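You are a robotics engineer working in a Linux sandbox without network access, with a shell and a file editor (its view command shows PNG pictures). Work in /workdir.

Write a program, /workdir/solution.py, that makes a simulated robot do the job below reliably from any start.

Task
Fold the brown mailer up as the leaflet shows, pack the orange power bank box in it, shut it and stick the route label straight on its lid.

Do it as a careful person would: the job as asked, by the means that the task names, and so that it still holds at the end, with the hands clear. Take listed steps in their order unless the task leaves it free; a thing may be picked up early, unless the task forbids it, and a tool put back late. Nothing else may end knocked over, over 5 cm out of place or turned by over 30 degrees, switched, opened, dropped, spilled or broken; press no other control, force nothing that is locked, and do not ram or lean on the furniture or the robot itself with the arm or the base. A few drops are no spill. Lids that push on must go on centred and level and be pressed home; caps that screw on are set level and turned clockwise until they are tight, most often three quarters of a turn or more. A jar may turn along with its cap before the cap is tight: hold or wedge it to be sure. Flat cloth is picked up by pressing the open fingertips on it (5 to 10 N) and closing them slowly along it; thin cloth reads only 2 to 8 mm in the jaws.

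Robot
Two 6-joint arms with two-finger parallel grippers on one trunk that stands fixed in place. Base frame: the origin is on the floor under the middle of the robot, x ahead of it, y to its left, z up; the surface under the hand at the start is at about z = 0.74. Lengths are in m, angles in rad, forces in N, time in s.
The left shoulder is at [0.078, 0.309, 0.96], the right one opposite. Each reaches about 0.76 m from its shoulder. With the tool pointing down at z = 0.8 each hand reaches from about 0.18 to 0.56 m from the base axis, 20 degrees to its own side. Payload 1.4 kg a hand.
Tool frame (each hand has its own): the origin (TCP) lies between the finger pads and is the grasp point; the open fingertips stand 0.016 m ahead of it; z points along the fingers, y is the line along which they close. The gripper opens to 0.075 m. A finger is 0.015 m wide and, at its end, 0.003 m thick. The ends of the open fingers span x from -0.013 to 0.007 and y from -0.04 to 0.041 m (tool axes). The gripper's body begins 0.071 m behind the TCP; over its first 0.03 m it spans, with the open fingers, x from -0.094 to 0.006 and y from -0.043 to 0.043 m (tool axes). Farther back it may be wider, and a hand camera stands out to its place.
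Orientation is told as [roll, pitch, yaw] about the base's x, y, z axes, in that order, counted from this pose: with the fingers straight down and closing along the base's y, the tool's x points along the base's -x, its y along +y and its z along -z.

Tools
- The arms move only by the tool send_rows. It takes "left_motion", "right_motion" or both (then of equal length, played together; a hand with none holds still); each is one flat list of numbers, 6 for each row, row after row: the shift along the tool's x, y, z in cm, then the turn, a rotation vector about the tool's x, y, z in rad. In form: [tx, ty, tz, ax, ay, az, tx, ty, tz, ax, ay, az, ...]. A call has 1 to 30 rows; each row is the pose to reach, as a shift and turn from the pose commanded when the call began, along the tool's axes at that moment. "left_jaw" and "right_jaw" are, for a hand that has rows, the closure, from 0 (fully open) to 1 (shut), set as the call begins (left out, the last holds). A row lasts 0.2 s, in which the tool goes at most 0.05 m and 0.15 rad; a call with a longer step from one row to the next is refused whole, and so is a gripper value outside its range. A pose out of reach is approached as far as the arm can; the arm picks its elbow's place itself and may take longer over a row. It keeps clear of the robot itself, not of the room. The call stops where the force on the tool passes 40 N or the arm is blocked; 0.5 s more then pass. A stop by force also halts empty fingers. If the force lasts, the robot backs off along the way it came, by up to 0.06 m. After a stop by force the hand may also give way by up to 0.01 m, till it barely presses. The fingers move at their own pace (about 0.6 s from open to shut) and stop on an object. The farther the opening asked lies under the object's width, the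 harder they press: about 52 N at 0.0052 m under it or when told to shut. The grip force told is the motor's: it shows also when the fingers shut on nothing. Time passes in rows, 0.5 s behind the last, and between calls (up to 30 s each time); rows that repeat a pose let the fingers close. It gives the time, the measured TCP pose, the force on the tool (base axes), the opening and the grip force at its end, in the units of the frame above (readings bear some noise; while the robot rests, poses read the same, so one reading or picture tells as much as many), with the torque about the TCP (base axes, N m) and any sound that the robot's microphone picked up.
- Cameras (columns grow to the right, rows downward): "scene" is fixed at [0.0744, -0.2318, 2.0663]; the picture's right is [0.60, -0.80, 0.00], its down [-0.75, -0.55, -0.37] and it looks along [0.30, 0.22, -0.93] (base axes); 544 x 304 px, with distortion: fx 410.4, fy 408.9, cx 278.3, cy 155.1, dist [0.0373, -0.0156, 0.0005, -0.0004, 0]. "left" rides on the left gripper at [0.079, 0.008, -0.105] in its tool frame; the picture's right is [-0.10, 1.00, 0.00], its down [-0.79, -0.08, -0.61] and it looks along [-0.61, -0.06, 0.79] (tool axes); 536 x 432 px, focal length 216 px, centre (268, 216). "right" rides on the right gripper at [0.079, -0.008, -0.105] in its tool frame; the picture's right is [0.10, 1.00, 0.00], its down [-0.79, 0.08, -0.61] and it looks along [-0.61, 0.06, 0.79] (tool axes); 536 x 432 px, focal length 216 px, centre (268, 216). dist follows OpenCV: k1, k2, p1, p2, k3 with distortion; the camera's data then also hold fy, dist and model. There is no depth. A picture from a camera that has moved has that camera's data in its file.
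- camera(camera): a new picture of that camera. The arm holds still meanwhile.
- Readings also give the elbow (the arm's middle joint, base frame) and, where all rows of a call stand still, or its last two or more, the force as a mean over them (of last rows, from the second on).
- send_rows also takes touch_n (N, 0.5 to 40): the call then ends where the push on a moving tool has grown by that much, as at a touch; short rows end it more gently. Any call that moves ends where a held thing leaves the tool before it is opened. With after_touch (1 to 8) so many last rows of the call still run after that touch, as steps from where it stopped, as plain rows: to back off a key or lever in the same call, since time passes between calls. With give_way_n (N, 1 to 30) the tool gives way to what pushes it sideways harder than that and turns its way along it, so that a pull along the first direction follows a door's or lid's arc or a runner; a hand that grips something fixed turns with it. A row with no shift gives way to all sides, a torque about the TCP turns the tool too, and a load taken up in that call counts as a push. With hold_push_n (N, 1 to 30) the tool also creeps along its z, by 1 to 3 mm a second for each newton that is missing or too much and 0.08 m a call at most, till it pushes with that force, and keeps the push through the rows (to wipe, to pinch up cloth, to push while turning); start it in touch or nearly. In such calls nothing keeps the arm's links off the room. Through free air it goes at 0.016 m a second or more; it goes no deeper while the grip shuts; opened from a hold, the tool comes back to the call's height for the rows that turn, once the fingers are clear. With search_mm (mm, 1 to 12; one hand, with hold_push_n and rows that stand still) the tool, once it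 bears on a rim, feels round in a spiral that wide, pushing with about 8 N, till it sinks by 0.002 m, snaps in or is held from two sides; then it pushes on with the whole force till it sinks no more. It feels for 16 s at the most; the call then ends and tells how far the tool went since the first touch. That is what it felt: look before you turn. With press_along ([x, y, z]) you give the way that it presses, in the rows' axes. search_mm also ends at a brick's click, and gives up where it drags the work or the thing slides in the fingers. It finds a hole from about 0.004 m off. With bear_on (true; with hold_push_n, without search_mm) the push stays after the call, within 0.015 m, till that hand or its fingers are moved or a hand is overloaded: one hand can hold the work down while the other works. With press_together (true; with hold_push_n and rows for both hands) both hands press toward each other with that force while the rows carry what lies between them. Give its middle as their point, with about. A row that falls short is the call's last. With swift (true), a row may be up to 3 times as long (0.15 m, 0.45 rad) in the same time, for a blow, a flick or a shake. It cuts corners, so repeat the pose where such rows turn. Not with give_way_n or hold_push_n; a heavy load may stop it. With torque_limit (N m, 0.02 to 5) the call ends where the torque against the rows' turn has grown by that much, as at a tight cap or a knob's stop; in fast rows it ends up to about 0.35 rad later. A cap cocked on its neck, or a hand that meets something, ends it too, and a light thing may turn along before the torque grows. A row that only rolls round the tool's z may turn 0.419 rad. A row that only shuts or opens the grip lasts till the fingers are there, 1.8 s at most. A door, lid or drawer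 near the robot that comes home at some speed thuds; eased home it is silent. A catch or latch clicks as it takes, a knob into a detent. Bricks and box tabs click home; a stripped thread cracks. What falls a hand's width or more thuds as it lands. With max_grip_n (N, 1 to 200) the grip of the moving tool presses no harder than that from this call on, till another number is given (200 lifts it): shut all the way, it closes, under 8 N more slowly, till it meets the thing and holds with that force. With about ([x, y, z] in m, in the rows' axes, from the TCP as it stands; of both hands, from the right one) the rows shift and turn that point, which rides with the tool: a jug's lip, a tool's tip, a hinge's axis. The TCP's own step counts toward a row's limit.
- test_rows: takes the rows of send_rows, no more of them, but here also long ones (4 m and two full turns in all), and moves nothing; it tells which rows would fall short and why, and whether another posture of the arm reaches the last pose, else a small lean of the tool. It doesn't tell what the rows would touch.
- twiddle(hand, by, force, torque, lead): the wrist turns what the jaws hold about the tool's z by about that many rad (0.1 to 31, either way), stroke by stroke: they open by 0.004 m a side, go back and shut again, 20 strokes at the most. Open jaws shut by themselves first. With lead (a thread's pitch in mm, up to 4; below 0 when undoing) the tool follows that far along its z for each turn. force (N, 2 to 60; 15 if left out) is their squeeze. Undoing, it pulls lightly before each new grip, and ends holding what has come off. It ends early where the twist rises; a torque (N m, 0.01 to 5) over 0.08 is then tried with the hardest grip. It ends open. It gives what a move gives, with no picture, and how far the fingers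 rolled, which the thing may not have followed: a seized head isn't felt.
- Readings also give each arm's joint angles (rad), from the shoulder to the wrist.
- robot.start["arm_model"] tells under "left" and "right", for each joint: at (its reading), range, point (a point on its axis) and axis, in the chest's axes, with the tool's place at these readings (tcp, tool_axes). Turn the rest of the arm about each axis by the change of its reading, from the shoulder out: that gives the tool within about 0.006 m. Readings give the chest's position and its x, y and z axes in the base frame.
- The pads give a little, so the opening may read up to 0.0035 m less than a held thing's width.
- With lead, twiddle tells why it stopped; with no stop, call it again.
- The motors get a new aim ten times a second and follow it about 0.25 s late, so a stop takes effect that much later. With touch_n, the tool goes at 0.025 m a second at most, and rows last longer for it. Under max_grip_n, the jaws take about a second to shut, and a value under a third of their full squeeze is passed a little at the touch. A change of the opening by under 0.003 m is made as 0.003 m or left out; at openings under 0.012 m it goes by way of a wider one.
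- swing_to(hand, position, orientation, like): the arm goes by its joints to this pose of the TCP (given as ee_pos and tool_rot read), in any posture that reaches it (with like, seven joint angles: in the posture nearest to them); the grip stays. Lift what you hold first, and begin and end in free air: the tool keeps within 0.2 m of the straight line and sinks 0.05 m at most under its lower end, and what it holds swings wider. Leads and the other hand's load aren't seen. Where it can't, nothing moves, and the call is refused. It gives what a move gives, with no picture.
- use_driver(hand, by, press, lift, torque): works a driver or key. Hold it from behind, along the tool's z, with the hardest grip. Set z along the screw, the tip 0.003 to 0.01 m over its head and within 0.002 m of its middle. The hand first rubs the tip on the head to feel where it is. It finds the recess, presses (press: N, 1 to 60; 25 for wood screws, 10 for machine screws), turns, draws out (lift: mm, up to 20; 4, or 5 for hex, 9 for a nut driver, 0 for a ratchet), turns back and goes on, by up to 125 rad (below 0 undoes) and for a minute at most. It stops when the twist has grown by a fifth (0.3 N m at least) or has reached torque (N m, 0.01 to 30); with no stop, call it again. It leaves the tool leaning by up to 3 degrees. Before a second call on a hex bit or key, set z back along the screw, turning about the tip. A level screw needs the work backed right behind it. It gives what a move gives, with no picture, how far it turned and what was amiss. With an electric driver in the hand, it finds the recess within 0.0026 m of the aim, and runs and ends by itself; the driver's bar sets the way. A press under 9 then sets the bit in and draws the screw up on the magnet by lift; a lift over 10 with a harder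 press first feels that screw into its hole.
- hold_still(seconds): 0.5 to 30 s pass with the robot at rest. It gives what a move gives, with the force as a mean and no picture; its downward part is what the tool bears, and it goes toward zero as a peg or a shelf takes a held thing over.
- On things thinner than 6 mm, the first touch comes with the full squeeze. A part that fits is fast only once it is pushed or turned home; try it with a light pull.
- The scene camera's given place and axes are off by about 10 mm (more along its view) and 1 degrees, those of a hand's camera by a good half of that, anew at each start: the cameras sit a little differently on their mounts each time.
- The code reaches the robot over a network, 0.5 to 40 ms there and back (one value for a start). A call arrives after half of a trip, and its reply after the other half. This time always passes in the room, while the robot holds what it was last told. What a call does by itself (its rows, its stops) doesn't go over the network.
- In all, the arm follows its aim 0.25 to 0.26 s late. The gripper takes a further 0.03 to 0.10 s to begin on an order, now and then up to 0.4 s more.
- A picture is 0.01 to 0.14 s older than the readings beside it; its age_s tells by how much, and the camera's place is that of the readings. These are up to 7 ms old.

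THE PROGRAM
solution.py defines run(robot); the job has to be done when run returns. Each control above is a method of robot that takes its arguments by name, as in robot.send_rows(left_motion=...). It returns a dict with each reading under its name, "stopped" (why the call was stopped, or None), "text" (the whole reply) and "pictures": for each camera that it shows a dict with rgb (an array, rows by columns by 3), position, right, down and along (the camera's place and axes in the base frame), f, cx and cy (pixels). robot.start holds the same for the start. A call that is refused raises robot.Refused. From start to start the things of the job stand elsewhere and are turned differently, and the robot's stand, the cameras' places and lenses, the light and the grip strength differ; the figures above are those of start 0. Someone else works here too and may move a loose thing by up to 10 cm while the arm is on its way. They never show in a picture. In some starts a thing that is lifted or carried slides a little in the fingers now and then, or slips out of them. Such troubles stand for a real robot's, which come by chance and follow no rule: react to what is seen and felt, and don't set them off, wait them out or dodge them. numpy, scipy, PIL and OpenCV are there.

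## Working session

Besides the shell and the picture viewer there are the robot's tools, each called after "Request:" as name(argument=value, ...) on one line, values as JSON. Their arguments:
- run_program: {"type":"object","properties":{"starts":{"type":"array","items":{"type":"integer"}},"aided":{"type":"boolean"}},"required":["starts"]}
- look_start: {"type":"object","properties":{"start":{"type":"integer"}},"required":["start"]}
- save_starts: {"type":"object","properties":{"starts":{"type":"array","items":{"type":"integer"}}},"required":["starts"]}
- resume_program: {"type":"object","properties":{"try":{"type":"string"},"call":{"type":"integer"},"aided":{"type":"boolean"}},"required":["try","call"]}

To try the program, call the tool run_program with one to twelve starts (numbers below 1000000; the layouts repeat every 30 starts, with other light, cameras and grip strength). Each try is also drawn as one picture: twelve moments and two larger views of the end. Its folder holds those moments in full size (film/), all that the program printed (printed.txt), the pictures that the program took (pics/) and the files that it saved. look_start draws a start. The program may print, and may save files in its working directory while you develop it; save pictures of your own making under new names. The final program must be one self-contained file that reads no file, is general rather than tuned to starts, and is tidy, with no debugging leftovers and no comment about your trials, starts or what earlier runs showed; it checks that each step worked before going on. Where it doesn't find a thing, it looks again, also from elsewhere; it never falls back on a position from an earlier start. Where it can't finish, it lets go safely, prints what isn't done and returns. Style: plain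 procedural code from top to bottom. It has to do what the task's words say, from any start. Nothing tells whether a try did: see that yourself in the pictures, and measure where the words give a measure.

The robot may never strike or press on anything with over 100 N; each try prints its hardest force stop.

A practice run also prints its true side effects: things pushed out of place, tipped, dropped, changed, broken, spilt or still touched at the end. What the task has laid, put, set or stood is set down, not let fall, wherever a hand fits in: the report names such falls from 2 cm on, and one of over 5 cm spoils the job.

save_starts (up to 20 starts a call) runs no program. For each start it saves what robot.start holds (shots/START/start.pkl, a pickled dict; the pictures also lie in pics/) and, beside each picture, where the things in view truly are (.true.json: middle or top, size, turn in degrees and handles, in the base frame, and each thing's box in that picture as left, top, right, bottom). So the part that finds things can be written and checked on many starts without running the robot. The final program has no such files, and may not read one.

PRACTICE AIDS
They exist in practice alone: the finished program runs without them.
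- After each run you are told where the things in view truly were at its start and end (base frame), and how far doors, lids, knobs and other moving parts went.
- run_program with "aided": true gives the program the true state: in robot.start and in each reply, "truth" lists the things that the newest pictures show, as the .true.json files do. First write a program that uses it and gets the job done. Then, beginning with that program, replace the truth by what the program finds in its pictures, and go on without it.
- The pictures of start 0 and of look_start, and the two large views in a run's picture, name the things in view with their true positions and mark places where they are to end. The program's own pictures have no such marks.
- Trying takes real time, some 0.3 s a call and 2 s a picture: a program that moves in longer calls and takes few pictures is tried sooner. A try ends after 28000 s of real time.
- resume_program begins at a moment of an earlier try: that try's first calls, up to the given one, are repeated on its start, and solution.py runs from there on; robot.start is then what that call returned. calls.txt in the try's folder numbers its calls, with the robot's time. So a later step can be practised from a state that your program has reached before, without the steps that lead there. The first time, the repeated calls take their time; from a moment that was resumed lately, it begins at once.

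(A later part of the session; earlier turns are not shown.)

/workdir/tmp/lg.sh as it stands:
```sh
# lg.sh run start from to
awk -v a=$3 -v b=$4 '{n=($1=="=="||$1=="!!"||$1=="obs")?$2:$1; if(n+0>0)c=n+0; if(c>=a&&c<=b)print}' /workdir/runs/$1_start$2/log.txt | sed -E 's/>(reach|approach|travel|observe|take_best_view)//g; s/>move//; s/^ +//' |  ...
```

Request:
run_program(starts=[147,90017,170,182,500010,103,101,155], aided=true)

```text
start 147: the program ran to its end; ended at 1026 s after 590 calls; force stops 0; side effects: none; picture: runs/106_start147/film.png
truly, at the start (base frame, m): brown mailer middle [0.426, 0.0, 0.741], turned 72.0 degrees; orange power bank box middle [0.462, 0.384, 0.755], turned -85.0 degrees; brown mailer inside top [0.422, 0.002, 0.743], turned 72.0 degrees; route label middle [0.364, -0.382, 0.815], turned -121.0 degrees; brown mailer right back ear middle [0.384, 0.127, 0.741], turned to 0.0 degrees (shut 90.0, open 0.0); brown mailer right lid wing middle [0.304, 0.144, 0.741], turned to 0.0 degrees (shut 90.0, open 0.0); brown mailer right wall top middle [0.473, 0.144, 0.741], turned to -0.0 degrees (shut 90.0, open 0.0); brown mailer right inner wall middle [0.483, 0.174, 0.741], turned to -0.0 degrees (shut 90.0, open 0.0); brown mailer right outer wall middle [0.462, 0.112, 0.741], turned to -0.0 degrees (shut 90.0, open 0.0); brown mailer lid middle [0.273, 0.051, 0.741], turned to -0.0 degrees (shut 90.0, open 0.0); brown mailer back wall middle [0.348, 0.026, 0.741], turned to -0.0 degrees (shut 90.0, open 0.0); brown mailer left lid wing middle [0.242, -0.043, 0.741], turned to 0.0 degrees (shut 90.0, open 0.0); brown mailer left back ear middle [0.316, -0.077, 0.741], turned to 0.0 degrees (shut 90.0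, open 0.0); brown mailer tuck flap middle [0.201, 0.074, 0.741], turned to -0.0 degrees (shut 90.0, open 0.0); brown mailer left wall top middle [0.378, -0.143, 0.741], turned to -0.0 degrees (shut 90.0, open 0.0); brown mailer right front ear middle [0.535, 0.078, 0.741], turned to -0.0 degrees (shut 90.0, open 0.0)
truly, at the end (base frame, m): route label middle [0.434, 0.108, 0.8], turned -85.0 degrees; label feeder middle [0.403, -0.406, 0.777], turned -121.0 degrees
truly, parts that move: brown mailer right back ear turns from 90 (shut) to 0 (open) degrees: 0 at the start, -78.9 to 163.5 on the way, 89.5 at the end; brown mailer right lid wing turns from 90 (shut) to 0 (open) degrees: 0 at the start, 0 to 154.6 on the way, 91.6 at the end; brown mailer right wall top turns from 90 (shut) to 0 (open) degrees: -0 at the start, -0 to 99 on the way, 81.2 at the end; brown mailer right inner wall turns from 90 (shut) to 0 (open) degrees: -0 at the start, -0 to 105.1 on the way, 98 at the end; brown mailer right outer wall turns from 90 (shut) to 0 (open) degrees: -0 at the start, -0 to 90.6 on the way, 89.6 at the end; brown mailer lid turns from 90 (shut) to 0 (open) degrees: -0 at the start, -45.1 to 91.4 on the way, 91.4 at the end; brown mailer back wall turns from 90 (shut) to 0 (open) degrees: -0 at the start, -0.6 to 161.6 on the way, 91.2 at the end; brown mailer left lid wing turns from 90 (shut) to 0 (open) degrees: 0 at the start, 0 to 159.1 on the way, 94.2 at the end
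585 The label lies 7 mm and 0 degrees off its place.
585 Done.

start 90017: the program ran to its end; ended at 1126 s after 632 calls; force stops 0; side effects: none; picture: runs/106_start90017/film.png
truly, at the start (base frame, m): brown mailer middle [0.425, -0.052, 0.741], turned -90.0 degrees; orange power bank box middle [0.545, 0.309, 0.755], turned -81.0 degrees; brown mailer inside top [0.429, -0.052, 0.743], turned -90.0 degrees; route label middle [0.71, -0.286, 0.815], turned -124.0 degrees; brown mailer right inner wall middle [0.424, -0.235, 0.741], turned to -0.0 degrees (shut 90.0, open 0.0); brown mailer right wall top middle [0.424, -0.203, 0.741], turned to -0.0 degrees (shut 90.0, open 0.0); brown mailer right front ear middle [0.345, -0.159, 0.741], turned to -0.0 degrees (shut 90.0, open 0.0); brown mailer right outer wall middle [0.424, -0.17, 0.741], turned to -0.0 degrees (shut 90.0, open 0.0); brown mailer left inner wall middle [0.425, 0.131, 0.741], turned to -0.0 degrees (shut 90.0, open 0.0)
truly, at the end (base frame, m): brown mailer middle [0.436, 0.12, 0.741], turned -92.0 degrees; route label middle [0.434, 0.096, 0.8], turned -93.0 degrees; brown mailer left wall top middle [0.439, 0.205, 0.801], turned to 81.8 degrees (shut 90.0, open 0.0); brown mailer left inner wall middle [0.439, 0.201, 0.773], turned to 97.4 degrees (shut 90.0, open 0.0)
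truly, parts that move: brown mailer right inner wall turns from 90 (shut) to 0 (open) degrees: -0 at the start, -0 to 110.7 on the way, 98 at the end; brown mailer right wall top turns from 90 (shut) to 0 (open) degrees: -0 at the start, -0 to 99.4 on the way, 81.2 at the end; brown mailer right front ear turns from 90 (shut) to 0 (open) degrees: -0 at the start, -8.7 to 163.8 on the way, 89.5 at the end; brown mailer right outer wall turns from 90 (shut) to 0 (open) degrees: -0 at the start, -0 to 90.4 on the way, 89.6 at the end; brown mailer left inner wall turns from 90 (shut) to 0 (open) degrees: -0 at the start, -0 to 110.6 on the way, 97.4 at the end; brown mailer left wall top turns from 90 (shut) to 0 (open) degrees: -0 at the start, -0 to 99.5 on the way, 81.8 at the end; brown mailer left outer wall turns from 90 (shut) to 0 (open) degrees: -0 at the start, -1.9 to 90.4 on the way, 89.6 at the end; brown mailer left front ear turns from 90 (shut) to 0 (open) degrees: -0 at the start, -8.7 to 161.6 on the way, 89.4 at the end
627 The label lies 5 mm and 2 degrees off its place.
627 Done.

start 170: the program ran to its end; ended at 1028 s after 597 calls; force stops 0; side effects: none; picture: runs/106_start170/film.png
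truly, at the start (base frame, m): brown mailer middle [0.437, 0.27, 0.741], turned 131.0 degrees; orange power bank box middle [0.548, 0.511, 0.755], turned 50.0 degrees; brown mailer inside top [0.434, 0.267, 0.743], turned 131.0 degrees; route label middle [0.513, -0.206, 0.815], turned -59.0 degrees; brown mailer right inner wall middle [0.316, 0.407, 0.741], turned to -0.0 degrees (shut 90.0, open 0.0); brown mailer right wall top middle [0.337, 0.383, 0.741], turned to -0.0 degrees (shut 90.0, open 0.0); brown mailer right outer wall middle [0.359, 0.358, 0.741], turned to -0.0 degrees (shut 90.0, open 0.0); brown mailer right back ear middle [0.306, 0.297, 0.741], turned to 0.0 degrees (shut 90.0, open 0.0); brown mailer right front ear middle [0.426, 0.403, 0.741], turned to -0.0 degrees (shut 90.0, open 0.0); brown mailer right lid wing middle [0.251, 0.237, 0.741], turned to 0.0 degrees (shut 90.0, open 0.0); brown mailer back wall middle [0.376, 0.216, 0.741], turned to -0.0 degrees (shut 90.0, open 0.0); brown mailer front wall middle [0.498, 0.323, 0.741], turned to 0.0 degrees (shut 90.0, open 0.0); brown mailer lid middle [0.317, 0.163, 0.741], turned to -0.0 degrees (shut 90.0, open 0.0); label feeder middle [0.552, -0.182, 0.777], turned -59.0 degrees; brown mailer tuck flap middle [0.26, 0.113, 0.741], turned to -0.0 degrees (shut 90.0, open 0.0); brown mailer left back ear middle [0.448, 0.136, 0.741], turned to 0.0 degrees (shut 90.0, open 0.0)
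truly, at the end (base frame, m): route label middle [0.456, 0.103, 0.8], turned -82.0 degrees; brown mailer left wall top middle [0.44, 0.214, 0.801], turned to 83.2 degrees (shut 90.0, open 0.0); brown mailer left outer wall middle [0.439, 0.217, 0.771], turned to 89.6 degrees (shut 90.0, open 0.0); brown mailer left inner wall middle [0.44, 0.21, 0.773], turned to 96.1 degrees (shut 90.0, open 0.0); brown mailer left lid wing middle [0.442, 0.205, 0.777], turned to 92.2 degrees (shut 90.0, open 0.0)
truly, parts that move: brown mailer right inner wall turns from 90 (shut) to 0 (open) degrees: -0 at the start, -0 to 110 on the way, 99.2 at the end; brown mailer right wall top turns from 90 (shut) to 0 (open) degrees: -0 at the start, -0 to 99.1 on the way, 80 at the end; brown mailer right outer wall turns from 90 (shut) to 0 (open) degrees: -0 at the start, -0 to 90.5 on the way, 89.6 at the end; brown mailer right back ear turns from 90 (shut) to 0 (open) degrees: 0 at the start, -77 to 166 on the way, 89.5 at the end; brown mailer right front ear turns from 90 (shut) to 0 (open) degrees: -0 at the start, -8.7 to 151.3 on the way, 89.5 at the end; brown mailer right lid wing turns from 90 (shut) to 0 (open) degrees: 0 at the start, 0 to 159 on the way, 92 at the end; brown mailer back wall turns from 90 (shut) to 0 (open) degrees: -0 at the start, -0.2 to 160.7 on the way, 91.2 at the end; brown mailer front wall turns from 90 (shut) to 0 (open) degrees: 0 at the start, 0 to 140.7 on the way, 89.2 at the end
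592 The label lies 8 mm and 1 degrees off its place.
592 Done.

start 182: the program ran to its end; ended at 1073 s after 628 calls; force stops 0; side effects: none; picture: runs/106_start182/film.png
truly, at the start (base frame, m): brown mailer middle [0.454, 0.114, 0.741], turned 174.0 degrees; orange power bank box middle [0.335, 0.403, 0.755], turned -104.0 degrees; brown mailer inside top [0.453, 0.11, 0.743], turned 174.0 degrees; route label middle [0.546, -0.262, 0.815], turned -60.0 degrees; brown mailer right front ear middle [0.355, 0.204, 0.741], turned to -0.0 degrees (shut 90.0, open 0.0); brown mailer front wall middle [0.462, 0.195, 0.741], turned to 0.0 degrees (shut 90.0, open 0.0); brown mailer right outer wall middle [0.336, 0.126, 0.741], turned to -0.0 degrees (shut 90.0, open 0.0); brown mailer right wall top middle [0.304, 0.129, 0.741], turned to -0.0 degrees (shut 90.0, open 0.0); brown mailer right inner wall middle [0.272, 0.132, 0.741], turned to -0.0 degrees (shut 90.0, open 0.0); brown mailer right back ear middle [0.339, 0.046, 0.741], turned to 0.0 degrees (shut 90.0, open 0.0); brown mailer left front ear middle [0.568, 0.183, 0.741], turned to -0.0 degrees (shut 90.0, open 0.0); brown mailer back wall middle [0.446, 0.033, 0.741], turned to -0.0 degrees (shut 90.0, open 0.0); brown mailer left outer wall middle [0.571, 0.103, 0.741], turned to -0.0 degrees (shut 90.0, open 0.0); brown mailer left wall top middle [0.604, 0.099, 0.741], turned to -0.0 degrees (shut 90.0, open 0.0); brown mailer right lid wing middle [0.34, -0.036, 0.741], turned to 0.0 degrees (shut 90.0, open 0.0); brown mailer left back ear middle [0.553, 0.024, 0.741], turned to 0.0 degrees (shut 90.0, open 0.0)
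truly, at the end (base frame, m): route label middle [0.425, 0.102, 0.8], turned -82.0 degrees; brown mailer left wall top middle [0.412, 0.208, 0.801], turned to 83.6 degrees (shut 90.0, open 0.0); brown mailer left outer wall middle [0.411, 0.212, 0.771], turned to 89.6 degrees (shut 90.0, open 0.0); brown mailer left inner wall middle [0.412, 0.205, 0.773], turned to 95.6 degrees (shut 90.0, open 0.0); brown mailer left lid wing middle [0.414, 0.2, 0.777], turned to 91.5 degrees (shut 90.0, open 0.0)
truly, parts that move: brown mailer right front ear turns from 90 (shut) to 0 (open) degrees: -0 at the start, -7.4 to 163.2 on the way, 89.4 at the end; brown mailer front wall turns from 90 (shut) to 0 (open) degrees: 0 at the start, 0 to 140 on the way, 89.2 at the end; brown mailer right outer wall turns from 90 (shut) to 0 (open) degrees: -0 at the start, -0 to 90.5 on the way, 89.6 at the end; brown mailer right wall top turns from 90 (shut) to 0 (open) degrees: -0 at the start, -0 to 99.3 on the way, 83 at the end; brown mailer right inner wall turns from 90 (shut) to 0 (open) degrees: -0 at the start, -0 to 109.9 on the way, 96.3 at the end; brown mailer right back ear turns from 90 (shut) to 0 (open) degrees: 0 at the start, -77.3 to 154.9 on the way, 89.5 at the end; brown mailer left front ear turns from 90 (shut) to 0 (open) degrees: -0 at the start, -7.4 to 159.9 on the way, 89.4 at the end; brown mailer back wall turns from 90 (shut) to 0 (open) degrees: -0 at the start, -0.8 to 160.7 on the way, 91.2 at the end
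623 The label lies 3 mm and 1 degrees off its place.
623 Done.

start 500010: the program ran to its end; ended at 1039 s after 616 calls; force stops 1, the hardest at 41 N; side effects: none; picture: runs/106_start500010/film.png
truly, at the start (base frame, m): brown mailer middle [0.409, -0.014, 0.741], turned -97.0 degrees; orange power bank box middle [0.632, 0.143, 0.755], turned -160.0 degrees; brown mailer inside top [0.413, -0.014, 0.743], turned -97.0 degrees; route label middle [0.513, -0.342, 0.815], turned -119.0 degrees; label feeder middle [0.554, -0.364, 0.777], turned -119.0 degrees; brown mailer right inner wall middle [0.385, -0.195, 0.741], turned to -0.0 degrees (shut 90.0, open 0.0); brown mailer left inner wall middle [0.433, 0.168, 0.741], turned to -0.0 degrees (shut 90.0, open 0.0); brown mailer right wall top middle [0.39, -0.163, 0.741], turned to -0.0 degrees (shut 90.0, open 0.0); brown mailer left wall top middle [0.429, 0.136, 0.741], turned to -0.0 degrees (shut 90.0, open 0.0); brown mailer left front ear middle [0.344, 0.103, 0.741], turned to -0.0 degrees (shut 90.0, open 0.0); brown mailer right front ear middle [0.316, -0.11, 0.741], turned to -0.0 degrees (shut 90.0, open 0.0); brown mailer right outer wall middle [0.394, -0.131, 0.741], turned to -0.0 degrees (shut 90.0, open 0.0); brown mailer left outer wall middle [0.425, 0.103, 0.741], turned to -0.0 degrees (shut 90.0, open 0.0)
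truly, at the end (base frame, m): brown mailer inside top [0.435, 0.106, 0.743], turned -72.0 degrees; route label middle [0.439, 0.084, 0.8], turned -73.0 degrees; brown mailer left wall top middle [0.405, 0.186, 0.801], turned to 82.6 degrees (shut 90.0, open 0.0); label feeder middle [0.554, -0.364, 0.777], turned -119.0 degrees; brown mailer left outer wall middle [0.404, 0.189, 0.771], turned to 89.6 degrees (shut 90.0, open 0.0); brown mailer left inner wall middle [0.406, 0.183, 0.773], turned to 96.6 degrees (shut 90.0, open 0.0); brown mailer left lid wing middle [0.409, 0.178, 0.777], turned to 92.6 degrees (shut 90.0, open 0.0)
truly, parts that move: brown mailer right inner wall turns from 90 (shut) to 0 (open) degrees: -0 at the start, -0 to 111 on the way, 97.3 at the end; brown mailer left inner wall turns from 90 (shut) to 0 (open) degrees: -0 at the start, -0 to 109.8 on the way, 96.6 at the end; brown mailer right wall top turns from 90 (shut) to 0 (open) degrees: -0 at the start, -0 to 99.3 on the way, 81.9 at the end; brown mailer left wall top turns from 90 (shut) to 0 (open) degrees: -0 at the start, -0 to 99.5 on the way, 82.6 at the end; brown mailer left front ear turns from 90 (shut) to 0 (open) degrees: -0 at the start, -8.9 to 156.7 on the way, 89.4 at the end; brown mailer right front ear turns from 90 (shut) to 0 (open) degrees: -0 at the start, -8.9 to 163.5 on the way, 89.4 at the end; brown mailer right outer wall turns from 90 (shut) to 0 (open) degrees: -0 at the start, -0 to 90.5 on the way, 89.6 at the end; brown mailer left outer wall turns from 90 (shut) to 0 (open) degrees: -0 at the start, -0 to 90.4 on the way, 89.6 at the end
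208 fold_back went wrong: stopped in row 1 (left hand): the force on the tool passed its limit at 41 N (the readings are from after the stop); the commanded pose is now the measured one
611 The label lies 3 mm and 1 degrees off its place.
611 Done.

start 103: the program ran to its end; ended at 1048 s after 613 calls; force stops 0; side effects: none; picture: runs/106_start103/film.png
truly, at the start (base frame, m): brown mailer middle [0.493, -0.025, 0.741], turned -123.0 degrees; orange power bank box middle [0.423, 0.179, 0.755], turned 1.0 degrees; brown mailer inside top [0.496, -0.027, 0.743], turned -123.0 degrees; route label middle [0.41, -0.364, 0.815], turned -126.0 degrees; brown mailer right inner wall middle [0.393, -0.178, 0.741], turned to -0.0 degrees (shut 90.0, open 0.0); brown mailer right wall top middle [0.411, -0.151, 0.741], turned to -0.0 degrees (shut 90.0, open 0.0); brown mailer right outer wall middle [0.429, -0.124, 0.741], turned to -0.0 degrees (shut 90.0, open 0.0); brown mailer right front ear middle [0.368, -0.071, 0.741], turned to -0.0 degrees (shut 90.0, open 0.0); brown mailer right back ear middle [0.501, -0.158, 0.741], turned to 0.0 degrees (shut 90.0, open 0.0); brown mailer front wall middle [0.425, 0.019, 0.741], turned to 0.0 degrees (shut 90.0, open 0.0); label feeder middle [0.447, -0.391, 0.777], turned -126.0 degrees; brown mailer left front ear middle [0.485, 0.109, 0.741], turned to -0.0 degrees (shut 90.0, open 0.0); brown mailer right lid wing middle [0.574, -0.195, 0.741], turned to 0.0 degrees (shut 90.0, open 0.0); brown mailer back wall middle [0.561, -0.069, 0.741], turned to -0.0 degrees (shut 90.0, open 0.0); brown mailer left outer wall middle [0.557, 0.074, 0.741], turned to -0.0 degrees (shut 90.0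, open 0.0); brown mailer left wall top middle [0.575, 0.102, 0.741], turned to -0.0 degrees (shut 90.0, open 0.0)
truly, at the end (base frame, m): route label middle [0.431, 0.108, 0.8], turned -82.0 degrees; label feeder middle [0.447, -0.391, 0.777], turned -126.0 degrees; brown mailer left wall top middle [0.415, 0.218, 0.801], turned to 83.1 degrees (shut 90.0, open 0.0); brown mailer left front ear middle [0.386, 0.213, 0.77], turned to 89.4 degrees (shut 90.0, open 0.0); brown mailer left outer wall middle [0.415, 0.221, 0.771], turned to 89.6 degrees (shut 90.0, open 0.0); brown mailer left inner wall middle [0.416, 0.214, 0.773], turned to 96.1 degrees (shut 90.0, open 0.0); brown mailer left lid wing middle [0.418, 0.208, 0.777], turned to 94.2 degrees (shut 90.0, open 0.0)
truly, parts that move: brown mailer right inner wall turns from 90 (shut) to 0 (open) degrees: -0 at the start, -0 to 109.7 on the way, 98.9 at the end; brown mailer right wall top turns from 90 (shut) to 0 (open) degrees: -0 at the start, -0 to 99.6 on the way, 80.3 at the end; brown mailer right outer wall turns from 90 (shut) to 0 (open) degrees: -0 at the start, -0 to 90.4 on the way, 89.6 at the end; brown mailer right front ear turns from 90 (shut) to 0 (open) degrees: -0 at the start, -7.8 to 155.5 on the way, 89.5 at the end; brown mailer right back ear turns from 90 (shut) to 0 (open) degrees: 0 at the start, -77.3 to 161.8 on the way, 89.5 at the end; brown mailer front wall turns from 90 (shut) to 0 (open) degrees: 0 at the start, 0 to 140.2 on the way, 89.2 at the end; brown mailer left front ear turns from 90 (shut) to 0 (open) degrees: -0 at the start, -7.8 to 161 on the way, 89.4 at the end; brown mailer right lid wing turns from 90 (shut) to 0 (open) degrees: 0 at the start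, 0 to 150.2 on the way, 89 at the end
608 The label lies 7 mm and 0 degrees off its place.
608 Done.

start 101: the program ran to its end; ended at 1416 s after 831 calls; force stops 1, the hardest at 40 N; side effects: none; picture: runs/106_start101/film.png
truly, at the start (base frame, m): brown mailer middle [0.44, 0.137, 0.741], turned -39.0 degrees; orange power bank box middle [0.622, 0.478, 0.755], turned -27.0 degrees; brown mailer inside top [0.442, 0.14, 0.743], turned -39.0 degrees; route label middle [0.507, -0.169, 0.815], turned -126.0 degrees; label feeder middle [0.545, -0.195, 0.777], turned -126.0 degrees; brown mailer left inner wall middle [0.297, 0.251, 0.741], turned to -0.0 degrees (shut 90.0, open 0.0); brown mailer left wall top middle [0.322, 0.231, 0.741], turned to -0.0 degrees (shut 90.0, open 0.0); brown mailer left back ear middle [0.406, 0.266, 0.741], turned to 0.0 degrees (shut 90.0, open 0.0); brown mailer left lid wing middle [0.463, 0.324, 0.741], turned to 0.0 degrees (shut 90.0, open 0.0); brown mailer left outer wall middle [0.348, 0.211, 0.741], turned to -0.0 degrees (shut 90.0, open 0.0)
truly, at the end (base frame, m): brown mailer middle [0.409, 0.081, 0.752], turned 1.0 degrees; orange power bank box middle [0.47, 0.552, 0.755], turned -25.0 degrees; brown mailer inside top [0.409, 0.086, 0.753], turned 1.0 degrees; route label middle [0.507, -0.169, 0.815], turned -126.0 degrees; brown mailer tuck flap middle [0.405, 0.309, 0.759], turned to 43.7 degrees (shut 90.0, open 0.0); brown mailer left lid wing middle [0.308, 0.239, 0.742], turned to 0.5 degrees (shut 90.0, open 0.0); brown mailer lid middle [0.406, 0.241, 0.742], turned to -1.5 degrees (shut 90.0, open 0.0); brown mailer left back ear middle [0.3, 0.158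, 0.742], turned to 0.7 degrees (shut 90.0, open 0.0)
truly, parts that move: brown mailer left inner wall turns from 90 (shut) to 0 (open) degrees: -0 at the start, -0.1 to -0 on the way, -0.1 at the end; brown mailer left wall top turns from 90 (shut) to 0 (open) degrees: -0 at the start, -0.1 to -0 on the way, -0.1 at the end; brown mailer left back ear turns from 90 (shut) to 0 (open) degrees: 0 at the start, 0 to 0.8 on the way, 0.7 at the end; brown mailer left lid wing turns from 90 (shut) to 0 (open) degrees: 0 at the start, 0 to 0.6 on the way, 0.5 at the end; brown mailer left outer wall turns from 90 (shut) to 0 (open) degrees: -0 at the start, -0 to 1.9 on the way, 0.3 at the end; brown mailer left front ear turns from 90 (shut) to 0 (open) degrees: -0 at the start, -8.3 to -0 on the way, -1.2 at the end; brown mailer lid turns from 90 (shut) to 0 (open) degrees: -0 at the start, -5.4 to 5.6 on the way, -1.5 at the end; brown mailer back wall turns from 90 (shut) to 0 (open) degrees: -0 at the start, -1.8 to 75.8 on the way, 12.8 at the end
135 carry_by_front went wrong: stopped in row 1 (left hand): the force on the tool passed its limit at 40 N (the readings are from after the stop); the commanded pose is now the measured one
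236 raise_back went wrong: the mailer was moved
306 raise_back went wrong: the right hand got no proper grip
328 raise_back went wrong: the right hand got no proper grip
350 raise_back went wrong: the right hand got no proper grip
372 raise_back went wrong: the right hand got no proper grip
394 raise_back went wrong: the right hand got no proper grip
416 raise_back went wrong: the right hand got no proper grip
438 raise_back went wrong: the right hand got no proper grip
460 raise_back went wrong: the right hand got no proper grip
482 raise_back went wrong: the right hand got no proper grip
504 raise_back went wrong: the right hand got no proper grip
526 raise_back went wrong: the right hand got no proper grip
548 raise_back went wrong: the right hand got no proper grip
570 raise_back went wrong: the right hand got no proper grip
592 raise_back went wrong: the right hand got no proper grip
614 raise_back went wrong: the right hand got no proper grip
636 raise_back went wrong: the right hand got no proper grip
658 raise_back went wrong: the right hand got no proper grip
680 raise_back went wrong: the right hand got no proper grip
702 raise_back went wrong: the right hand got no proper grip
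724 raise_back went wrong: the right hand got no proper grip
746 raise_back went wrong: the right hand got no proper grip
768 raise_back went wrong: the right hand got no proper grip
790 raise_back went wrong: the right hand got no proper grip
812 raise_back went wrong: the right hand got no proper grip
826 Not done: the front and back walls are not up

start 155: the program ran to its end; ended at 1247 s after 723 calls; force stops 0; side effects: none; picture: runs/106_start155/film.png
truly, at the start (base frame, m): brown mailer middle [0.264, -0.049, 0.741], turned -88.0 degrees; orange power bank box middle [0.305, 0.244, 0.755], turned -157.0 degrees; brown mailer inside top [0.268, -0.049, 0.743], turned -88.0 degrees; route label middle [0.375, -0.413, 0.815], turned -69.0 degrees; brown mailer left back ear middle [0.34, 0.061, 0.741], turned to 0.0 degrees (shut 90.0, open 0.0); brown mailer left outer wall middle [0.26, 0.069, 0.741], turned to -0.0 degrees (shut 90.0, open 0.0); brown mailer left wall top middle [0.259, 0.102, 0.741], turned to -0.0 degrees (shut 90.0, open 0.0); brown mailer right back ear middle [0.347, -0.154, 0.741], turned to 0.0 degrees (shut 90.0, open 0.0); brown mailer right inner wall middle [0.27, -0.232, 0.741], turned to -0.0 degrees (shut 90.0, open 0.0); brown mailer left inner wall middle [0.258, 0.134, 0.741], turned to -0.0 degrees (shut 90.0, open 0.0); brown mailer right wall top middle [0.269, -0.2, 0.741], turned to -0.0 degrees (shut 90.0, open 0.0); brown mailer left lid wing middle [0.421, 0.054, 0.741], turned to 0.0 degrees (shut 90.0, open 0.0); brown mailer right lid wing middle [0.428, -0.142, 0.741], turned to 0.0 degrees (shut 90.0, open 0.0); label feeder middle [0.417, -0.396, 0.777], turned -69.0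 degrees; brown mailer back wall middle [0.345, -0.047, 0.741], turned to -0.0 degrees (shut 90.0, open 0.0); brown mailer right outer wall middle [0.268, -0.167, 0.741], turned to -0.0 degrees (shut 90.0, open 0.0)
truly, at the end (base frame, m): route label middle [0.437, 0.147, 0.8], turned -73.0 degrees; label feeder middle [0.417, -0.396, 0.777], turned -69.0 degrees; brown mailer left wall top middle [0.406, 0.252, 0.801], turned to 83.9 degrees (shut 90.0, open 0.0); brown mailer left inner wall middle [0.407, 0.248, 0.773], turned to 95.4 degrees (shut 90.0, open 0.0)
truly, parts that move: brown mailer left back ear turns from 90 (shut) to 0 (open) degrees: 0 at the start, -78.9 to 160.8 on the way, 89.5 at the end; brown mailer left outer wall turns from 90 (shut) to 0 (open) degrees: -0 at the start, -0 to 90.4 on the way, 89.6 at the end; brown mailer left wall top turns from 90 (shut) to 0 (open) degrees: -0 at the start, -0 to 99.5 on the way, 83.9 at the end; brown mailer right back ear turns from 90 (shut) to 0 (open) degrees: 0 at the start, -78.9 to 158.8 on the way, 89.5 at the end; brown mailer right inner wall turns from 90 (shut) to 0 (open) degrees: -0 at the start, -0 to 109.8 on the way, 98.2 at the end; brown mailer left inner wall turns from 90 (shut) to 0 (open) degrees: -0 at the start, -0 to 110.1 on the way, 95.4 at the end; brown mailer right wall top turns from 90 (shut) to 0 (open) degrees: -0 at the start, -0.1 to 99.2 on the way, 81 at the end; brown mailer left lid wing turns from 90 (shut) to 0 (open) degrees: 0 at the start, 0 to 164.3 on the way, 96 at the end
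718 The label lies 4 mm and 1 degrees off its place.
718 Done.
```

```bash
cd /workdir
grep '^==\|^!!' runs/106_start101/log.txt | cut -c1-110 | head -24; bash tmp/lg.sh 106 101 205 330 175
```

```text
== 81 park_bank at (439,136,-39) t=134 cpu=19
== 94 pinch_front at (439,136,-39) t=158 cpu=20
== 108 pinch_front at (440,137,-39) t=181 cpu=21
== 121 carry_by_front (410,60,0) at (439,135,-38) t=205 cpu=23
!! 135 carry_by_front went wrong: stopped in row 1 (left hand): the force on the tool passed its limit at 40 N
== 148 pinch_front at (447,142,-38) t=239 cpu=26
== 161 carry_by_front (410,60,0) at (446,142,-38) t=264 cpu=28
== 188 fold_front at (412,79,0) t=303 cpu=30
== 203 raise_back at (413,75,1) t=334 cpu=32
== 231 raise_back at (428,71,3) t=386 cpu=35
!! 236 raise_back went wrong: the mailer was moved
== 252 fold_back at (429,87,2) t=414 cpu=42
== 284 carry_by_front (410,80,0) at (436,8,1) t=461 cpu=47
== 298 raise_back at (409,77,1) t=489 cpu=50
!! 306 raise_back went wrong: the right hand got no proper grip
== 320 raise_back at (410,79,1) t=528 cpu=55
!! 328 raise_back went wrong: the right hand got no proper grip
== 342 raise_back at (410,79,1) t=567 cpu=60
!! 350 raise_back went wrong: the right hand got no proper grip
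== 364 raise_back at (410,79,1) t=605 cpu=65
!! 372 raise_back went wrong: the right hand got no proper grip
== 386 raise_back at (410,79,1) t=643 cpu=70
!! 394 raise_back went wrong: the right hand got no proper grip
== 408 raise_back at (410,80,1) t=682 cpu=76
205 fold_walls:2938>raise_back>seize r(-36,-57,79)e(-9,4,1)g45/0 
206 fold_walls:2938>raise_back>seize>command_anew 
obs 209 slr err(1,-1,-0) 
210 fold_walls:2938>raise_back>seize r(-28,-59,38)e(-1,-2,1)g45/0 
211 fold_walls:2938>raise_back>seize>grasp>set_jaws r(-27,-54,36)e(-0,1,-1)g3/25 
212 fold_walls:2938>raise_back>seize>grasp>wait 
213 fold_walls:2938>raise_back r(-26,-80,16)e(-0,-2,-1)g3/26 fr=48 box(-1,-5,0) tilt20
214 fold_walls:2938>raise_back l(-26,106,41)e(3,8,1)g0/38 fr=52 ba=-2 li=-3 tu=-3 ou-=2 box(1,-6,0) tilt24
215 fold_walls:2938>raise_back r(-27,-61,34)e(1,-7,1)g3/26 fr=87 tilt24
216 fold_walls:2938>raise_back>set_jaws r(-30,-51,28)e(-3,-6,-5)g75/0 fr=83 li=-0 box(-1,-11,1) tilt22
217 fold_walls:2938>raise_back>bear_down r(-23,-24,12)e(5,8,7)g75/0 L1:11 ba=23 li=6 box(1,8,-0) tilt6
218 fold_walls:2938>raise_back>look tilt6
219 fold_walls:2938>raise_back>look tilt6
220 fold_walls:2938>raise_back>look tilt6
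obs 220 slr err(1,5,-0) fr84/75 ba24/36 li5/-4
221 fold_walls:2938>raise_back>drive l(-30,101,28)e(-1,9,-12)g0/39 L3:15 ba=33 li=4 ou-=0 box(1,-9,-1)
222 fold_walls:2938>raise_back>drive l(-27,82,49)e(5,-6,2)g0/38 fr=88 ba=61 li=1 box(2,-11,-1)
223 fold_walls:2938>raise_back>drive l(-24,76,52)e(7,-3,4)g0/38 fr=91 ba=67
224 fold_walls:2938>raise_back>drive l(-25,67,55)e(6,-4,7)g0/38 fr=94 ba=76 box(0,-4,1)
225 fold_walls:2938>raise_back>wait 
226 fold_walls:2938>raise_back l(-28,214,36)e(4,4,-4)g0/38 L3:11 ba=38
227 fold_walls:2938>raise_back r(-28,-18,147)e(19,22,58)g75/0 L3:16 fr=84 tu=-1 box(16,34,3) tilt15
228 fold_walls:2938>raise_back r(-23,43,208)e(12,9,75)g75/0 L1:14 tilt15
229 fold_walls:2938>raise_back>look tilt15
230 fold_walls:2938>raise_back>look tilt15
231 fold_walls:2938>raise_back>look tilt15
obs 231 slr err(-4,2,-0) fr84/93 ba38/32 li1/-8
== 231 raise_back at (428,71,3) t=386 cpu=35
plan 23 along=-28 side=-1 lean=13
plan 22 side=1 lean_out=-26 lean=-1
232 fold_walls:2938>raise_back l(-26,291,63)e(2,4,6)g0/39 box(-0,11,0) tilt39
233 fold_walls:2938>raise_back>seize r(-5,-35,141)e(26,23,62)g45/0 L1:16 tilt39
234 fold_walls:2938>raise_back>seize>look tilt39
235 fold_walls:2938>raise_back>seize>look tilt39
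236 fold_walls:2938>raise_back>seize>look tilt39
fit 121 [0.016, 0.001, 0.22]
obs 236 slr err(0,-11,-0) 
!! 236 raise_back went wrong: the mailer was moved
237 fold_walls:2938>with_both_hands>back_off l(-27,291,62)e(2,4,6)g0/39 tilt39
238 fold_walls:2938>with_both_hands>back_off>set_jaws l(-27,291,62)e(2,4,6)g0/39 tilt39
239 fold_walls:2938>with_both_hands>back_off r(-5,-35,140)e(25,22,61)g45/0 L1:16 tilt39
240 fold_walls:2938>with_both_hands>back_off>set_jaws r(-7,-37,139)e(24,21,59)g65/0 L1:16 tilt39
241 fold_walls:2938>take_stock r(-45,92,215)e(12,15,83)g65/0 L1:21 tilt39
242 fold_walls:2938>take_stock>look tilt39
243 fold_walls:2938>take_stock>look tilt39
244 fold_walls:2938>take_stock>look tilt39
fit 251 [0.008, 0.001, 0.235]
fit 251 [0.008, 0.001, 0.235]
fit 251 [0.008, 0.001, 0.235]
245 fold_walls:2938>take_stock>look tilt39
246 fold_walls:2938>take_stock>look tilt39
247 fold_walls:2938>take_stock>look tilt39
fit 293 [0.026, 0.015, 0.004]
fit 293 [0.026, 0.015, 0.004]
fit 293 [0.026, 0.015, 0.004]
obs 247 slrslr err(-3,6,-1) fr83/94 ba38/33 li0/-49 tu-0/21
248 fold_walls:2938>with_both_hands>park l(-213,420,248)e(-1,-11,14)g0/38 tilt39
249 fold_walls:2938>with_both_hands>park r(-264,-556,161)e(-1,10,-71)g65/0 L3:19 tilt39
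250 fold_walls:2938>take_stock l(-29,157,88)e(2,-0,-3)g0/38 tilt39
251 fold_walls:2938>take_stock>look tilt39
252 fold_walls:2938>take_stock>look tilt39
obs 252 sl err(-1,8,-1) fr83/94 li0/-59 tu-0/23
== 252 fold_back at (429,87,2) t=414 cpu=42
plan 25 along=-28 side=-1 lean=9
plan 23 side=1 lean_out=-35 lean=-4
253 fold_walls:2938>fold_back l(-23,194,37)e(4,5,-2)g0/39 L3:12 tilt39
254 fold_walls:2938>fold_back r(-18,24,158)e(9,26,71)g0/37 L1:18 tilt39
255 fold_walls:2938>fold_back>look tilt39
256 fold_walls:2938>fold_back>look tilt39
257 fold_walls:2938>fold_back>look tilt39
obs 257 slr err(-1,6,-0) fr83/97 li0/-56 tu-0/24
258 fold_walls:2938>fold_back>bear_down r(-21,8,11)e(7,9,6)g0/37 L3:15 fr=70 ba=13 li=-4 box(-1,-14,-1)
259 fold_walls:2938>fold_back l(-31,168,40)e(11,15,-4)g0/39 fr=113 ba=15 li=-5 box(1,-64,-4)
260 fold_walls:2938>fold_back>drive l(-27,166,44)e(14,18,-4)g0/38 fr=116 ba=17 li=-4 box(0,-5,-0)
261 fold_walls:2938>fold_back>drive l(-27,162,45)e(14,15,-3)g0/39 li=-1 tu=3 box(1,-11,-0)
262 fold_walls:2938>fold_back>drive l(-42,115,42)e(-9,-19,-5)g0/38 fr=118 ba=2 li=5 tu=97 box(2,3,4) tilt2
263 fold_walls:2938>fold_back>drive l(-40,119,34)e(-8,-3,-7)g0/38 li=2 tu=94 tilt2
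264 fold_walls:2938>fold_back>drive l(-41,114,26)e(-9,1,-8)g0/39 ba=4 tu=101 tilt2
265 fold_walls:2938>fold_back>drive l(-38,112,19)e(-7,5,-7)g0/39 tu=104 tilt2
266 fold_walls:2938>fold_back>drive l(-38,100,14)e(-6,-2,-6)g0/38 tu=56 box(0,3,0)
267 fold_walls:2938>fold_back>wait ba=9 box(-2,5,0)
268 fold_walls:2938>fold_back>drive l(-28,99,16)e(2,3,-3)g0/39 
269 fold_walls:2938>fold_back>wait 
270 fold_walls:2938>fold_back>drive l(-28,97,18)e(2,1,-1)g0/39 
271 fold_walls:2938>fold_back>wait 
272 fold_walls:2938>fold_back>drive l(-32,95,18)e(-2,-2,-1)g0/39 
273 fold_walls:2938>fold_back>wait 
274 fold_walls:2938>fold_back>drive l(-32,97,19)e(-2,0,-0)g0/38 
275 fold_walls:2938>fold_back>wait 
276 fold_walls:2938>fold_back l(-30,197,77)e(5,2,-8)g0/38 L3:11 ba=6 li=-2 tu=44
277 fold_walls:2938>fold_back r(-21,49,155)e(18,20,63)g0/37 L3:19 fr=83 ba=12 box(1,11,-1) tilt11
278 fold_walls:2938>fold_back r(-46,49,185)e(14,14,58)g0/37 L3:18 tilt11
279 fold_walls:2938>fold_back>look tilt11
280 fold_walls:2938>fold_back>look tilt11
281 fold_walls:2938>fold_back>look tilt11
fit 79 [0.087, 0.035, 0.209]
282 fold_walls:2938>fold_back>look tilt11
283 fold_walls:2938>fold_back>look tilt11
284 fold_walls:2938>fold_back>look tilt11
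obs 284 slrslr err(-0,0,-0) fr83/93 ba12/2
== 284 carry_by_front (410,80,0) at (436,8,1) t=461 cpu=47
285 fold_walls:2938>carry_by_front>seize>make_room>park r(-249,-492,160)e(-2,11,-72)g0/36 L2:22 tilt11
286 fold_walls:2938>carry_by_front>seize l(-26,-49,62)e(2,-2,-17)g45/0 tilt11
287 fold_walls:2938>carry_by_front>seize>look tilt11
288 fold_walls:2938>carry_by_front>seize>look tilt11
obs 288 sl err(-1,-1,-0) fr82/93 ba12/2
289 fold_walls:2938>carry_by_front>seize l(-27,-48,22)e(2,2,-15)g45/0 tilt11
290 fold_walls:2938>carry_by_front>seize>grasp>set_jaws l(-25,-53,21)e(3,1,-17)g2/26 fr=81 box(-1,3,-0) tilt10
291 fold_walls:2938>carry_by_front>seize>grasp>wait tilt10
292 fold_walls:2938>carry_by_front>carry l(-24,-51,18)e(0,4,-19)g2/27 box(-29,74,-0) tilt7
293 fold_walls:2938>carry_by_front>let_go l(-24,-50,19)e(3,3,-19)g2/26 L1:10 fr=79 box(3,-2,-0) tilt9
294 fold_walls:2938>carry_by_front>let_go>set_jaws l(-21,-53,24)e(7,-0,-14)g45/0 tilt12
295 fold_walls:2938>carry_by_front>let_go l(-35,-55,71)e(6,-3,-15)g45/0 tilt12
296 fold_walls:2938>carry_by_front l(-6,-21,169)e(7,-2,-10)g45/0 tilt12
297 fold_walls:2938>carry_by_front>look tilt12
298 fold_walls:2938>carry_by_front>look tilt12
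obs 298 sl err(0,-4,0) fr78/96 ba13/2 tu44/40?
== 298 raise_back at (409,77,1) t=489 cpu=50
plan 25 along=-28 side=-1 lean=10
plan 23 side=1 lean_out=-30 lean=-4
299 fold_walls:2938>raise_back l(-30,296,61)e(-0,4,5)g0/37 tilt12
300 fold_walls:2938>raise_back>seize r(-10,-23,138)e(17,26,59)g45/0 L1:17 tilt12
301 fold_walls:2938>raise_back>seize>look tilt12
302 fold_walls:2938>raise_back>seize>look tilt12
303 fold_walls:2938>raise_back>seize>look tilt12
obs 303 slr err(0,-3,0) fr78/97 ba13/2
304 fold_walls:2938>raise_back>seize r(-4,-20,98)e(23,31,61)g45/0 L1:15 tilt12
305 fold_walls:2938>raise_back>seize>grasp>set_jaws r(-3,-19,98)e(24,33,61)g0/26 L1:15 tilt12
306 fold_walls:2938>raise_back>seize>grasp>wait tilt12
!! 306 raise_back went wrong: the right hand got no proper grip
307 fold_walls:2938>with_both_hands>back_off l(-30,295,61)e(-1,3,4)g0/38 tilt12
308 fold_walls:2938>with_both_hands>back_off>set_jaws l(-30,295,61)e(-1,3,4)g0/38 tilt12
309 fold_walls:2938>with_both_hands>back_off r(-2,-20,97)e(25,31,60)g0/26 L1:15 tilt12
310 fold_walls:2938>with_both_hands>back_off>set_jaws r(-2,-20,97)e(25,31,60)g0/26 L1:15 tilt12
311 fold_walls:2938>with_both_hands>back_off r(-14,-26,152)e(21,20,59)g0/26 L3:16 tilt12
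312 fold_walls:2938>take_stock l(-30,150,84)e(1,-1,-3)g0/37 tilt12
313 fold_walls:2938>take_stock>look tilt12
314 fold_walls:2938>take_stock>look tilt12
315 fold_walls:2938>take_stock>look tilt12
obs 315 slr err(0,-2,0) fr78/94 ba13/1
316 fold_walls:2938>with_both_hands>park l(-205,412,248)e(-1,-9,13)g0/38 tilt12
317 fold_walls:2938>with_both_hands>park r(-220,-566,161)e(1,11,-71)g0/26 L3:19 tilt12
318 fold_walls:2938>take_stock l(-33,146,81)e(3,-0,-4)g0/37 tilt12
319 fold_walls:2938>take_stock>look tilt12
320 fold_walls:2938>take_stock>look tilt12
obs 320 sl err(1,-2,0) fr78/92 ba13/1
== 320 raise_back at (410,79,1) t=528 cpu=55
plan 25 along=-28 side=-1 lean=8
plan 23 side=1 lean_out=-32 lean=-5
321 fold_walls:2938>raise_back l(-27,299,61)e(0,4,5)g0/36 tilt12
322 fold_walls:2938>raise_back>seize r(-10,-26,137)e(17,25,58)g46/0 L1:17 tilt12
323 fold_walls:2938>raise_back>seize>look tilt12
324 fold_walls:2938>raise_back>seize>look tilt12
325 fold_walls:2938>raise_back>seize>look tilt12
obs 325 slr err(0,-1,0) fr78/93 ba13/1
326 fold_walls:2938>raise_back>seize r(-2,-22,98)e(25,30,61)g46/0 L1:15 tilt12
327 fold_walls:2938>raise_back>seize>grasp>set_jaws r(-1,-21,98)e(26,31,61)g0/17 L1:15 tilt12
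328 fold_walls:2938>raise_back>seize>grasp>wait tilt12
!! 328 raise_back went wrong: the right hand got no proper grip
329 fold_walls:2938>with_both_hands>back_off l(-25,299,62)e(2,4,6)g0/37 tilt12
330 fold_walls:2938>with_both_hands>back_off>set_jaws l(-25,299,63)e(2,5,6)g0/37 tilt12
```

```bash
cd /workdir && cat src/i_walls.py
```

```text
# ---------------------------------------------------------------- the front wall
# Folded card springs back, so each crease is bent well past its place and held there for a while.

def pinch_rooms(m, hand, **k):
    ways = [anchor_way(m, **k, tilt=tilt, gap=70, behind=10, press=17) for tilt in (0, 32)]
    return [ease(hand, ways, 70), headroom(55, **k), within_table(ways[0].p) - 5]


def plan_pinch(m, hand):
    return search(lambda **k: pinch_rooms(m, hand, **k), **GRIPS, lean=(-35, 0, 35))


def pinch_front():
    """Raise the front wall a little off the table: the outer finger grips its edge and rolls it up about the inner."""
    hand, plan = best_hand(plan_pinch, S.mailer)
    k, rest = agreed(plan), S.mailer.folds['front']
    tilt, gap = np.clip(rest - 8, -2.3, 0), WALL + 6.3
    land(hand, k, tilt, 17)

    def pinching(rolled, press=17, **more):
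        return anchor_way(S.mailer, **k, tilt=tilt + rolled, gap=gap - rolled / 15, behind=7.8, press=press, **more)

    move({hand: [pinching(0, toward_outer=0.2 * (tilt < 0))] * 2}, jaws={hand: WALL + 2.3}, max_grip_n=200)
    move({hand: [pinching(rolled) for rolled in (4, 10, 18, 25, 32)]}, 40)
    wait(5)
    above = anchor_way(S.mailer, **k, tilt=tilt + 32, gap=OPEN, behind=7.8, height=55)
    move({hand: [pinching(32, 4), above]}, jaws={hand: OPEN})
    observe({'front': (rest + 8, 8)}, 3, [hand])


def overfold_ways(m, along, side, lean):
    return [front_way(m, along, side, lean, angle, press=2) for angle in np.linspace(90, 142, 5)]


def plan_overfold(m, hand):
    return search(lambda **k: [ease(hand, seize_ways(m, **k) + overfold_ways(m, **k), 20), headroom(24, **k)],
                  **GRIPS, lean=(-35, 0, 35))


def fold_front():
    hand, plan = best_hand(plan_overfold, S.mailer)
    k = agreed(plan)
    make_room(hand, overfold_ways(S.mailer, **k))
    seize(hand, k)
    move({hand: overfold_ways(S.mailer, **k)}, 60)
    wait(9)
    move({hand: [front_way(S.mailer, **k, angle=angle, press=1) for angle in np.linspace(142, 87, 5)]}, 60)
    let_go(hand)
    observe({'front': (84, 6)}, 4, [hand])


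# ---------------------------------------------------------------- the back wall
# The mailer lies with its lid to the left. The left hand pushes the wall up while the right holds the base down.

def tilt_ways(m, **k):
    """Turning the front wall outward lifts the back of the blank off the table."""
    return [front_way(m, **k, angle=angle, press=1) for angle in (65, 46, 27, 45, 62)]


def straddle_ways(m, **k):
    return [anchor_way(m, **k, tilt=tilt, gap=OPEN, behind=42, height=height, press=press)
            for tilt, height, press in ((-10, 22, 0), (3, -3, 0), (3, 1.5, 11), (3, 3, 0), (3, 85, 0))]


def prop_ways(m, along, side, lean):
    """The shut fingers go down behind the front wall and pin the base; they lean out of the lid's way only then."""
    return placed(crease_frame(m, 'front'), [
        way(along * Y - behind * X + height * Z, across(angle, side, lean), push=-press * Z)
        for behind, height, angle, press in
        ((42, 85, 80, 0), (42, 8, 80, 0), (32, 5, 56, 0), (31, -2, 56, 0), (31, 3, 56, 12))])


def creep_ways(m, along, side, lean_out, lean):
    """In under the lid, to just behind the back wall."""
    return placed(crease_frame(m, 'back'), [
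        way(out * X - along * Y + height * Z, across(angle, side, mix(lean_out, lean, share)))
        for out, height, angle, share in ((245, 55, 32, 0), (195, 42, 22, 0), (130, 38, 15, 0.5), (35, 38, 10, 1))])


def plough_ways(m, angles, along, side, lean, **_):
    return placed(crease_frame(m, 'back'), [
        way(47 * ray(angle) + 4.5 * ray(angle - 90) - along * Y, across(10 + 0.42 * (angle - 60), side, lean),
            push=ray(angle + 90) * (angle - 50) / 17) for angle in angles])


def plan_tilt(m):
    return search(lambda **k: [ease('right', seize_ways(m, **k) + tilt_ways(m, **k), 5), headroom(58, **k),
                               ease('right', straddle_ways(m, **k), OPEN), within_table(straddle_ways(m, **k)[-1].p) - 10],
                  **GRIPS, lean=(-30, 0, 30))


def plan_prop(m):
    return search(lambda **k: [ease('right', prop_ways(m, **k)), within_table(prop_ways(m, **k)[-1].p) - 10,
                               headroom(62, **k)], **GRIPS, lean=(-30, 0, 30))


def plan_plough(m, along):
    return search(lambda **k: [ease('left', creep_ways(m, along, **k) + plough_ways(m, (70, 110, 160), along, **k))],
                  side=[1, -1], lean_out=(-35, 0, 35), lean=(-30, 0, 30))


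def raise_back():
    """Get the left fingertip behind the back wall, and bend the wall up far enough to stay clear of the table."""
    holder = agreed(plan_tilt(S.mailer))
    k = dict(agreed(plan_plough(S.mailer, holder['along'])), along=holder['along'])
    reach('left', creep_ways(S.mailer, **k), 0)
    seize('right', holder)
    S.unsure = {'front': 75, 'back': 15, 'lid': 0}
    move({'right': tilt_ways(S.mailer, **holder)[:3]}, 40)
    move({'left': creep_ways(S.mailer, **k)}, 80)
    move({'right': tilt_ways(S.mailer, **holder)[3:]}, 40)
    set_jaws('right', OPEN, 200)
    straddle = straddle_ways(S.mailer, **holder)
    bear_down('right', straddle[:3], 30)
    S.mailer, S.arm['left'].busy = moved(S.mailer, S.mailer.box @ pose(-12 * Y)), True
    observe({'back': (40, 10), 'lid': (0, 8), 'front': (70, 8)}, 10)
    S.unsure['back'] = 45
    drive({'left': plough_ways(S.mailer, (60, 80, 95, 106), **k)}, 15)
    wait(7)
    move({'left': plough_ways(S.mailer, (80, 60), **k) + creep_ways(S.mailer, **k)[:1:-1]}, 80)
    move({'right': straddle[3:]})
    S.arm['left'].busy = S.arm['right'].busy = False
    observe({'back': (50, 8), 'lid': (0, 6), 'front': (72, 6)}, 4, ['right'])


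def fold_back():
    holder = agreed(plan_prop(S.mailer))
    k = dict(agreed(plan_plough(S.mailer, holder['along'])), along=holder['along'])
    reach('left', creep_ways(S.mailer, **k)[2:], 0)
    props = approach('right', lambda m: prop_ways(m, **holder), 0)
    S.unsure = {'front': 68, 'back': 90, 'lid': -20, 'back ear+': -35, 'back ear-': -35}
    bear_down('right', props, 50)
    move({'left': creep_ways(S.mailer, **k)[3:] + plough_ways(S.mailer, [70], **k)}, 70)
    drive({'left': plough_ways(S.mailer, (84, 98, 113, 128, 142, 154), **k)}, 27)
    for _ in range(5):
        drive({'left': plough_ways(S.mailer, [163], **k)}, 42)
        wait(2)
    ways = plough_ways(S.mailer, (142, 128, 113, 98, 84), **k)
    move({'left': ways[:3] + [shifted(ways[3]), shifted(ways[4]), shifted(ways[4], 20 * Z, 50)]}, 70)
    move({'right': [props[2], shifted(props[2], back=50), shifted(props[2], 45 * Z, 50)]})
    observe({'back': (90, 8), 'lid': (-20, 10), 'front': (68, 7), 'back ear+': (-35, 15), 'back ear-': (-35, 15)}, 4, HANDS)


def station_for_walls():
    planners = [plan_prop, lambda m: plan_plough(m, plan_prop(m).options['along'])]
    if S.mailer.folds['back'] < 35:
        planners += [plan_tilt, lambda m: best_hand(plan_overfold, folded(m, {'front': 50}))[1]]
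    return station(folded(S.mailer, {'front': 80}), np.array([410, 60, 0]), planners)


def work_on_walls():
    folds = S.mailer.folds
    if folds['front'] < 23 or folds['front'] < 30 and S.failed_step == carry_by_front:
        needed = 16 - 3 * max(0, S.tries[shove_blank] - 2) - 8 * (folds['front'] > 12)
        return attempt(shove_blank if best_hand(plan_pinch, S.mailer)[1].room < needed else pinch_front)
    goal = station_for_walls()
    if folds['front'] < 38 or goal is not S.mailer.box:
        return attempt(carry_by_front, goal)
    if folds['front'] < (74 if folds['back'] < 35 else 58):
        return attempt(fold_front)
    attempt(raise_back if folds['back'] < 35 else fold_back)
```

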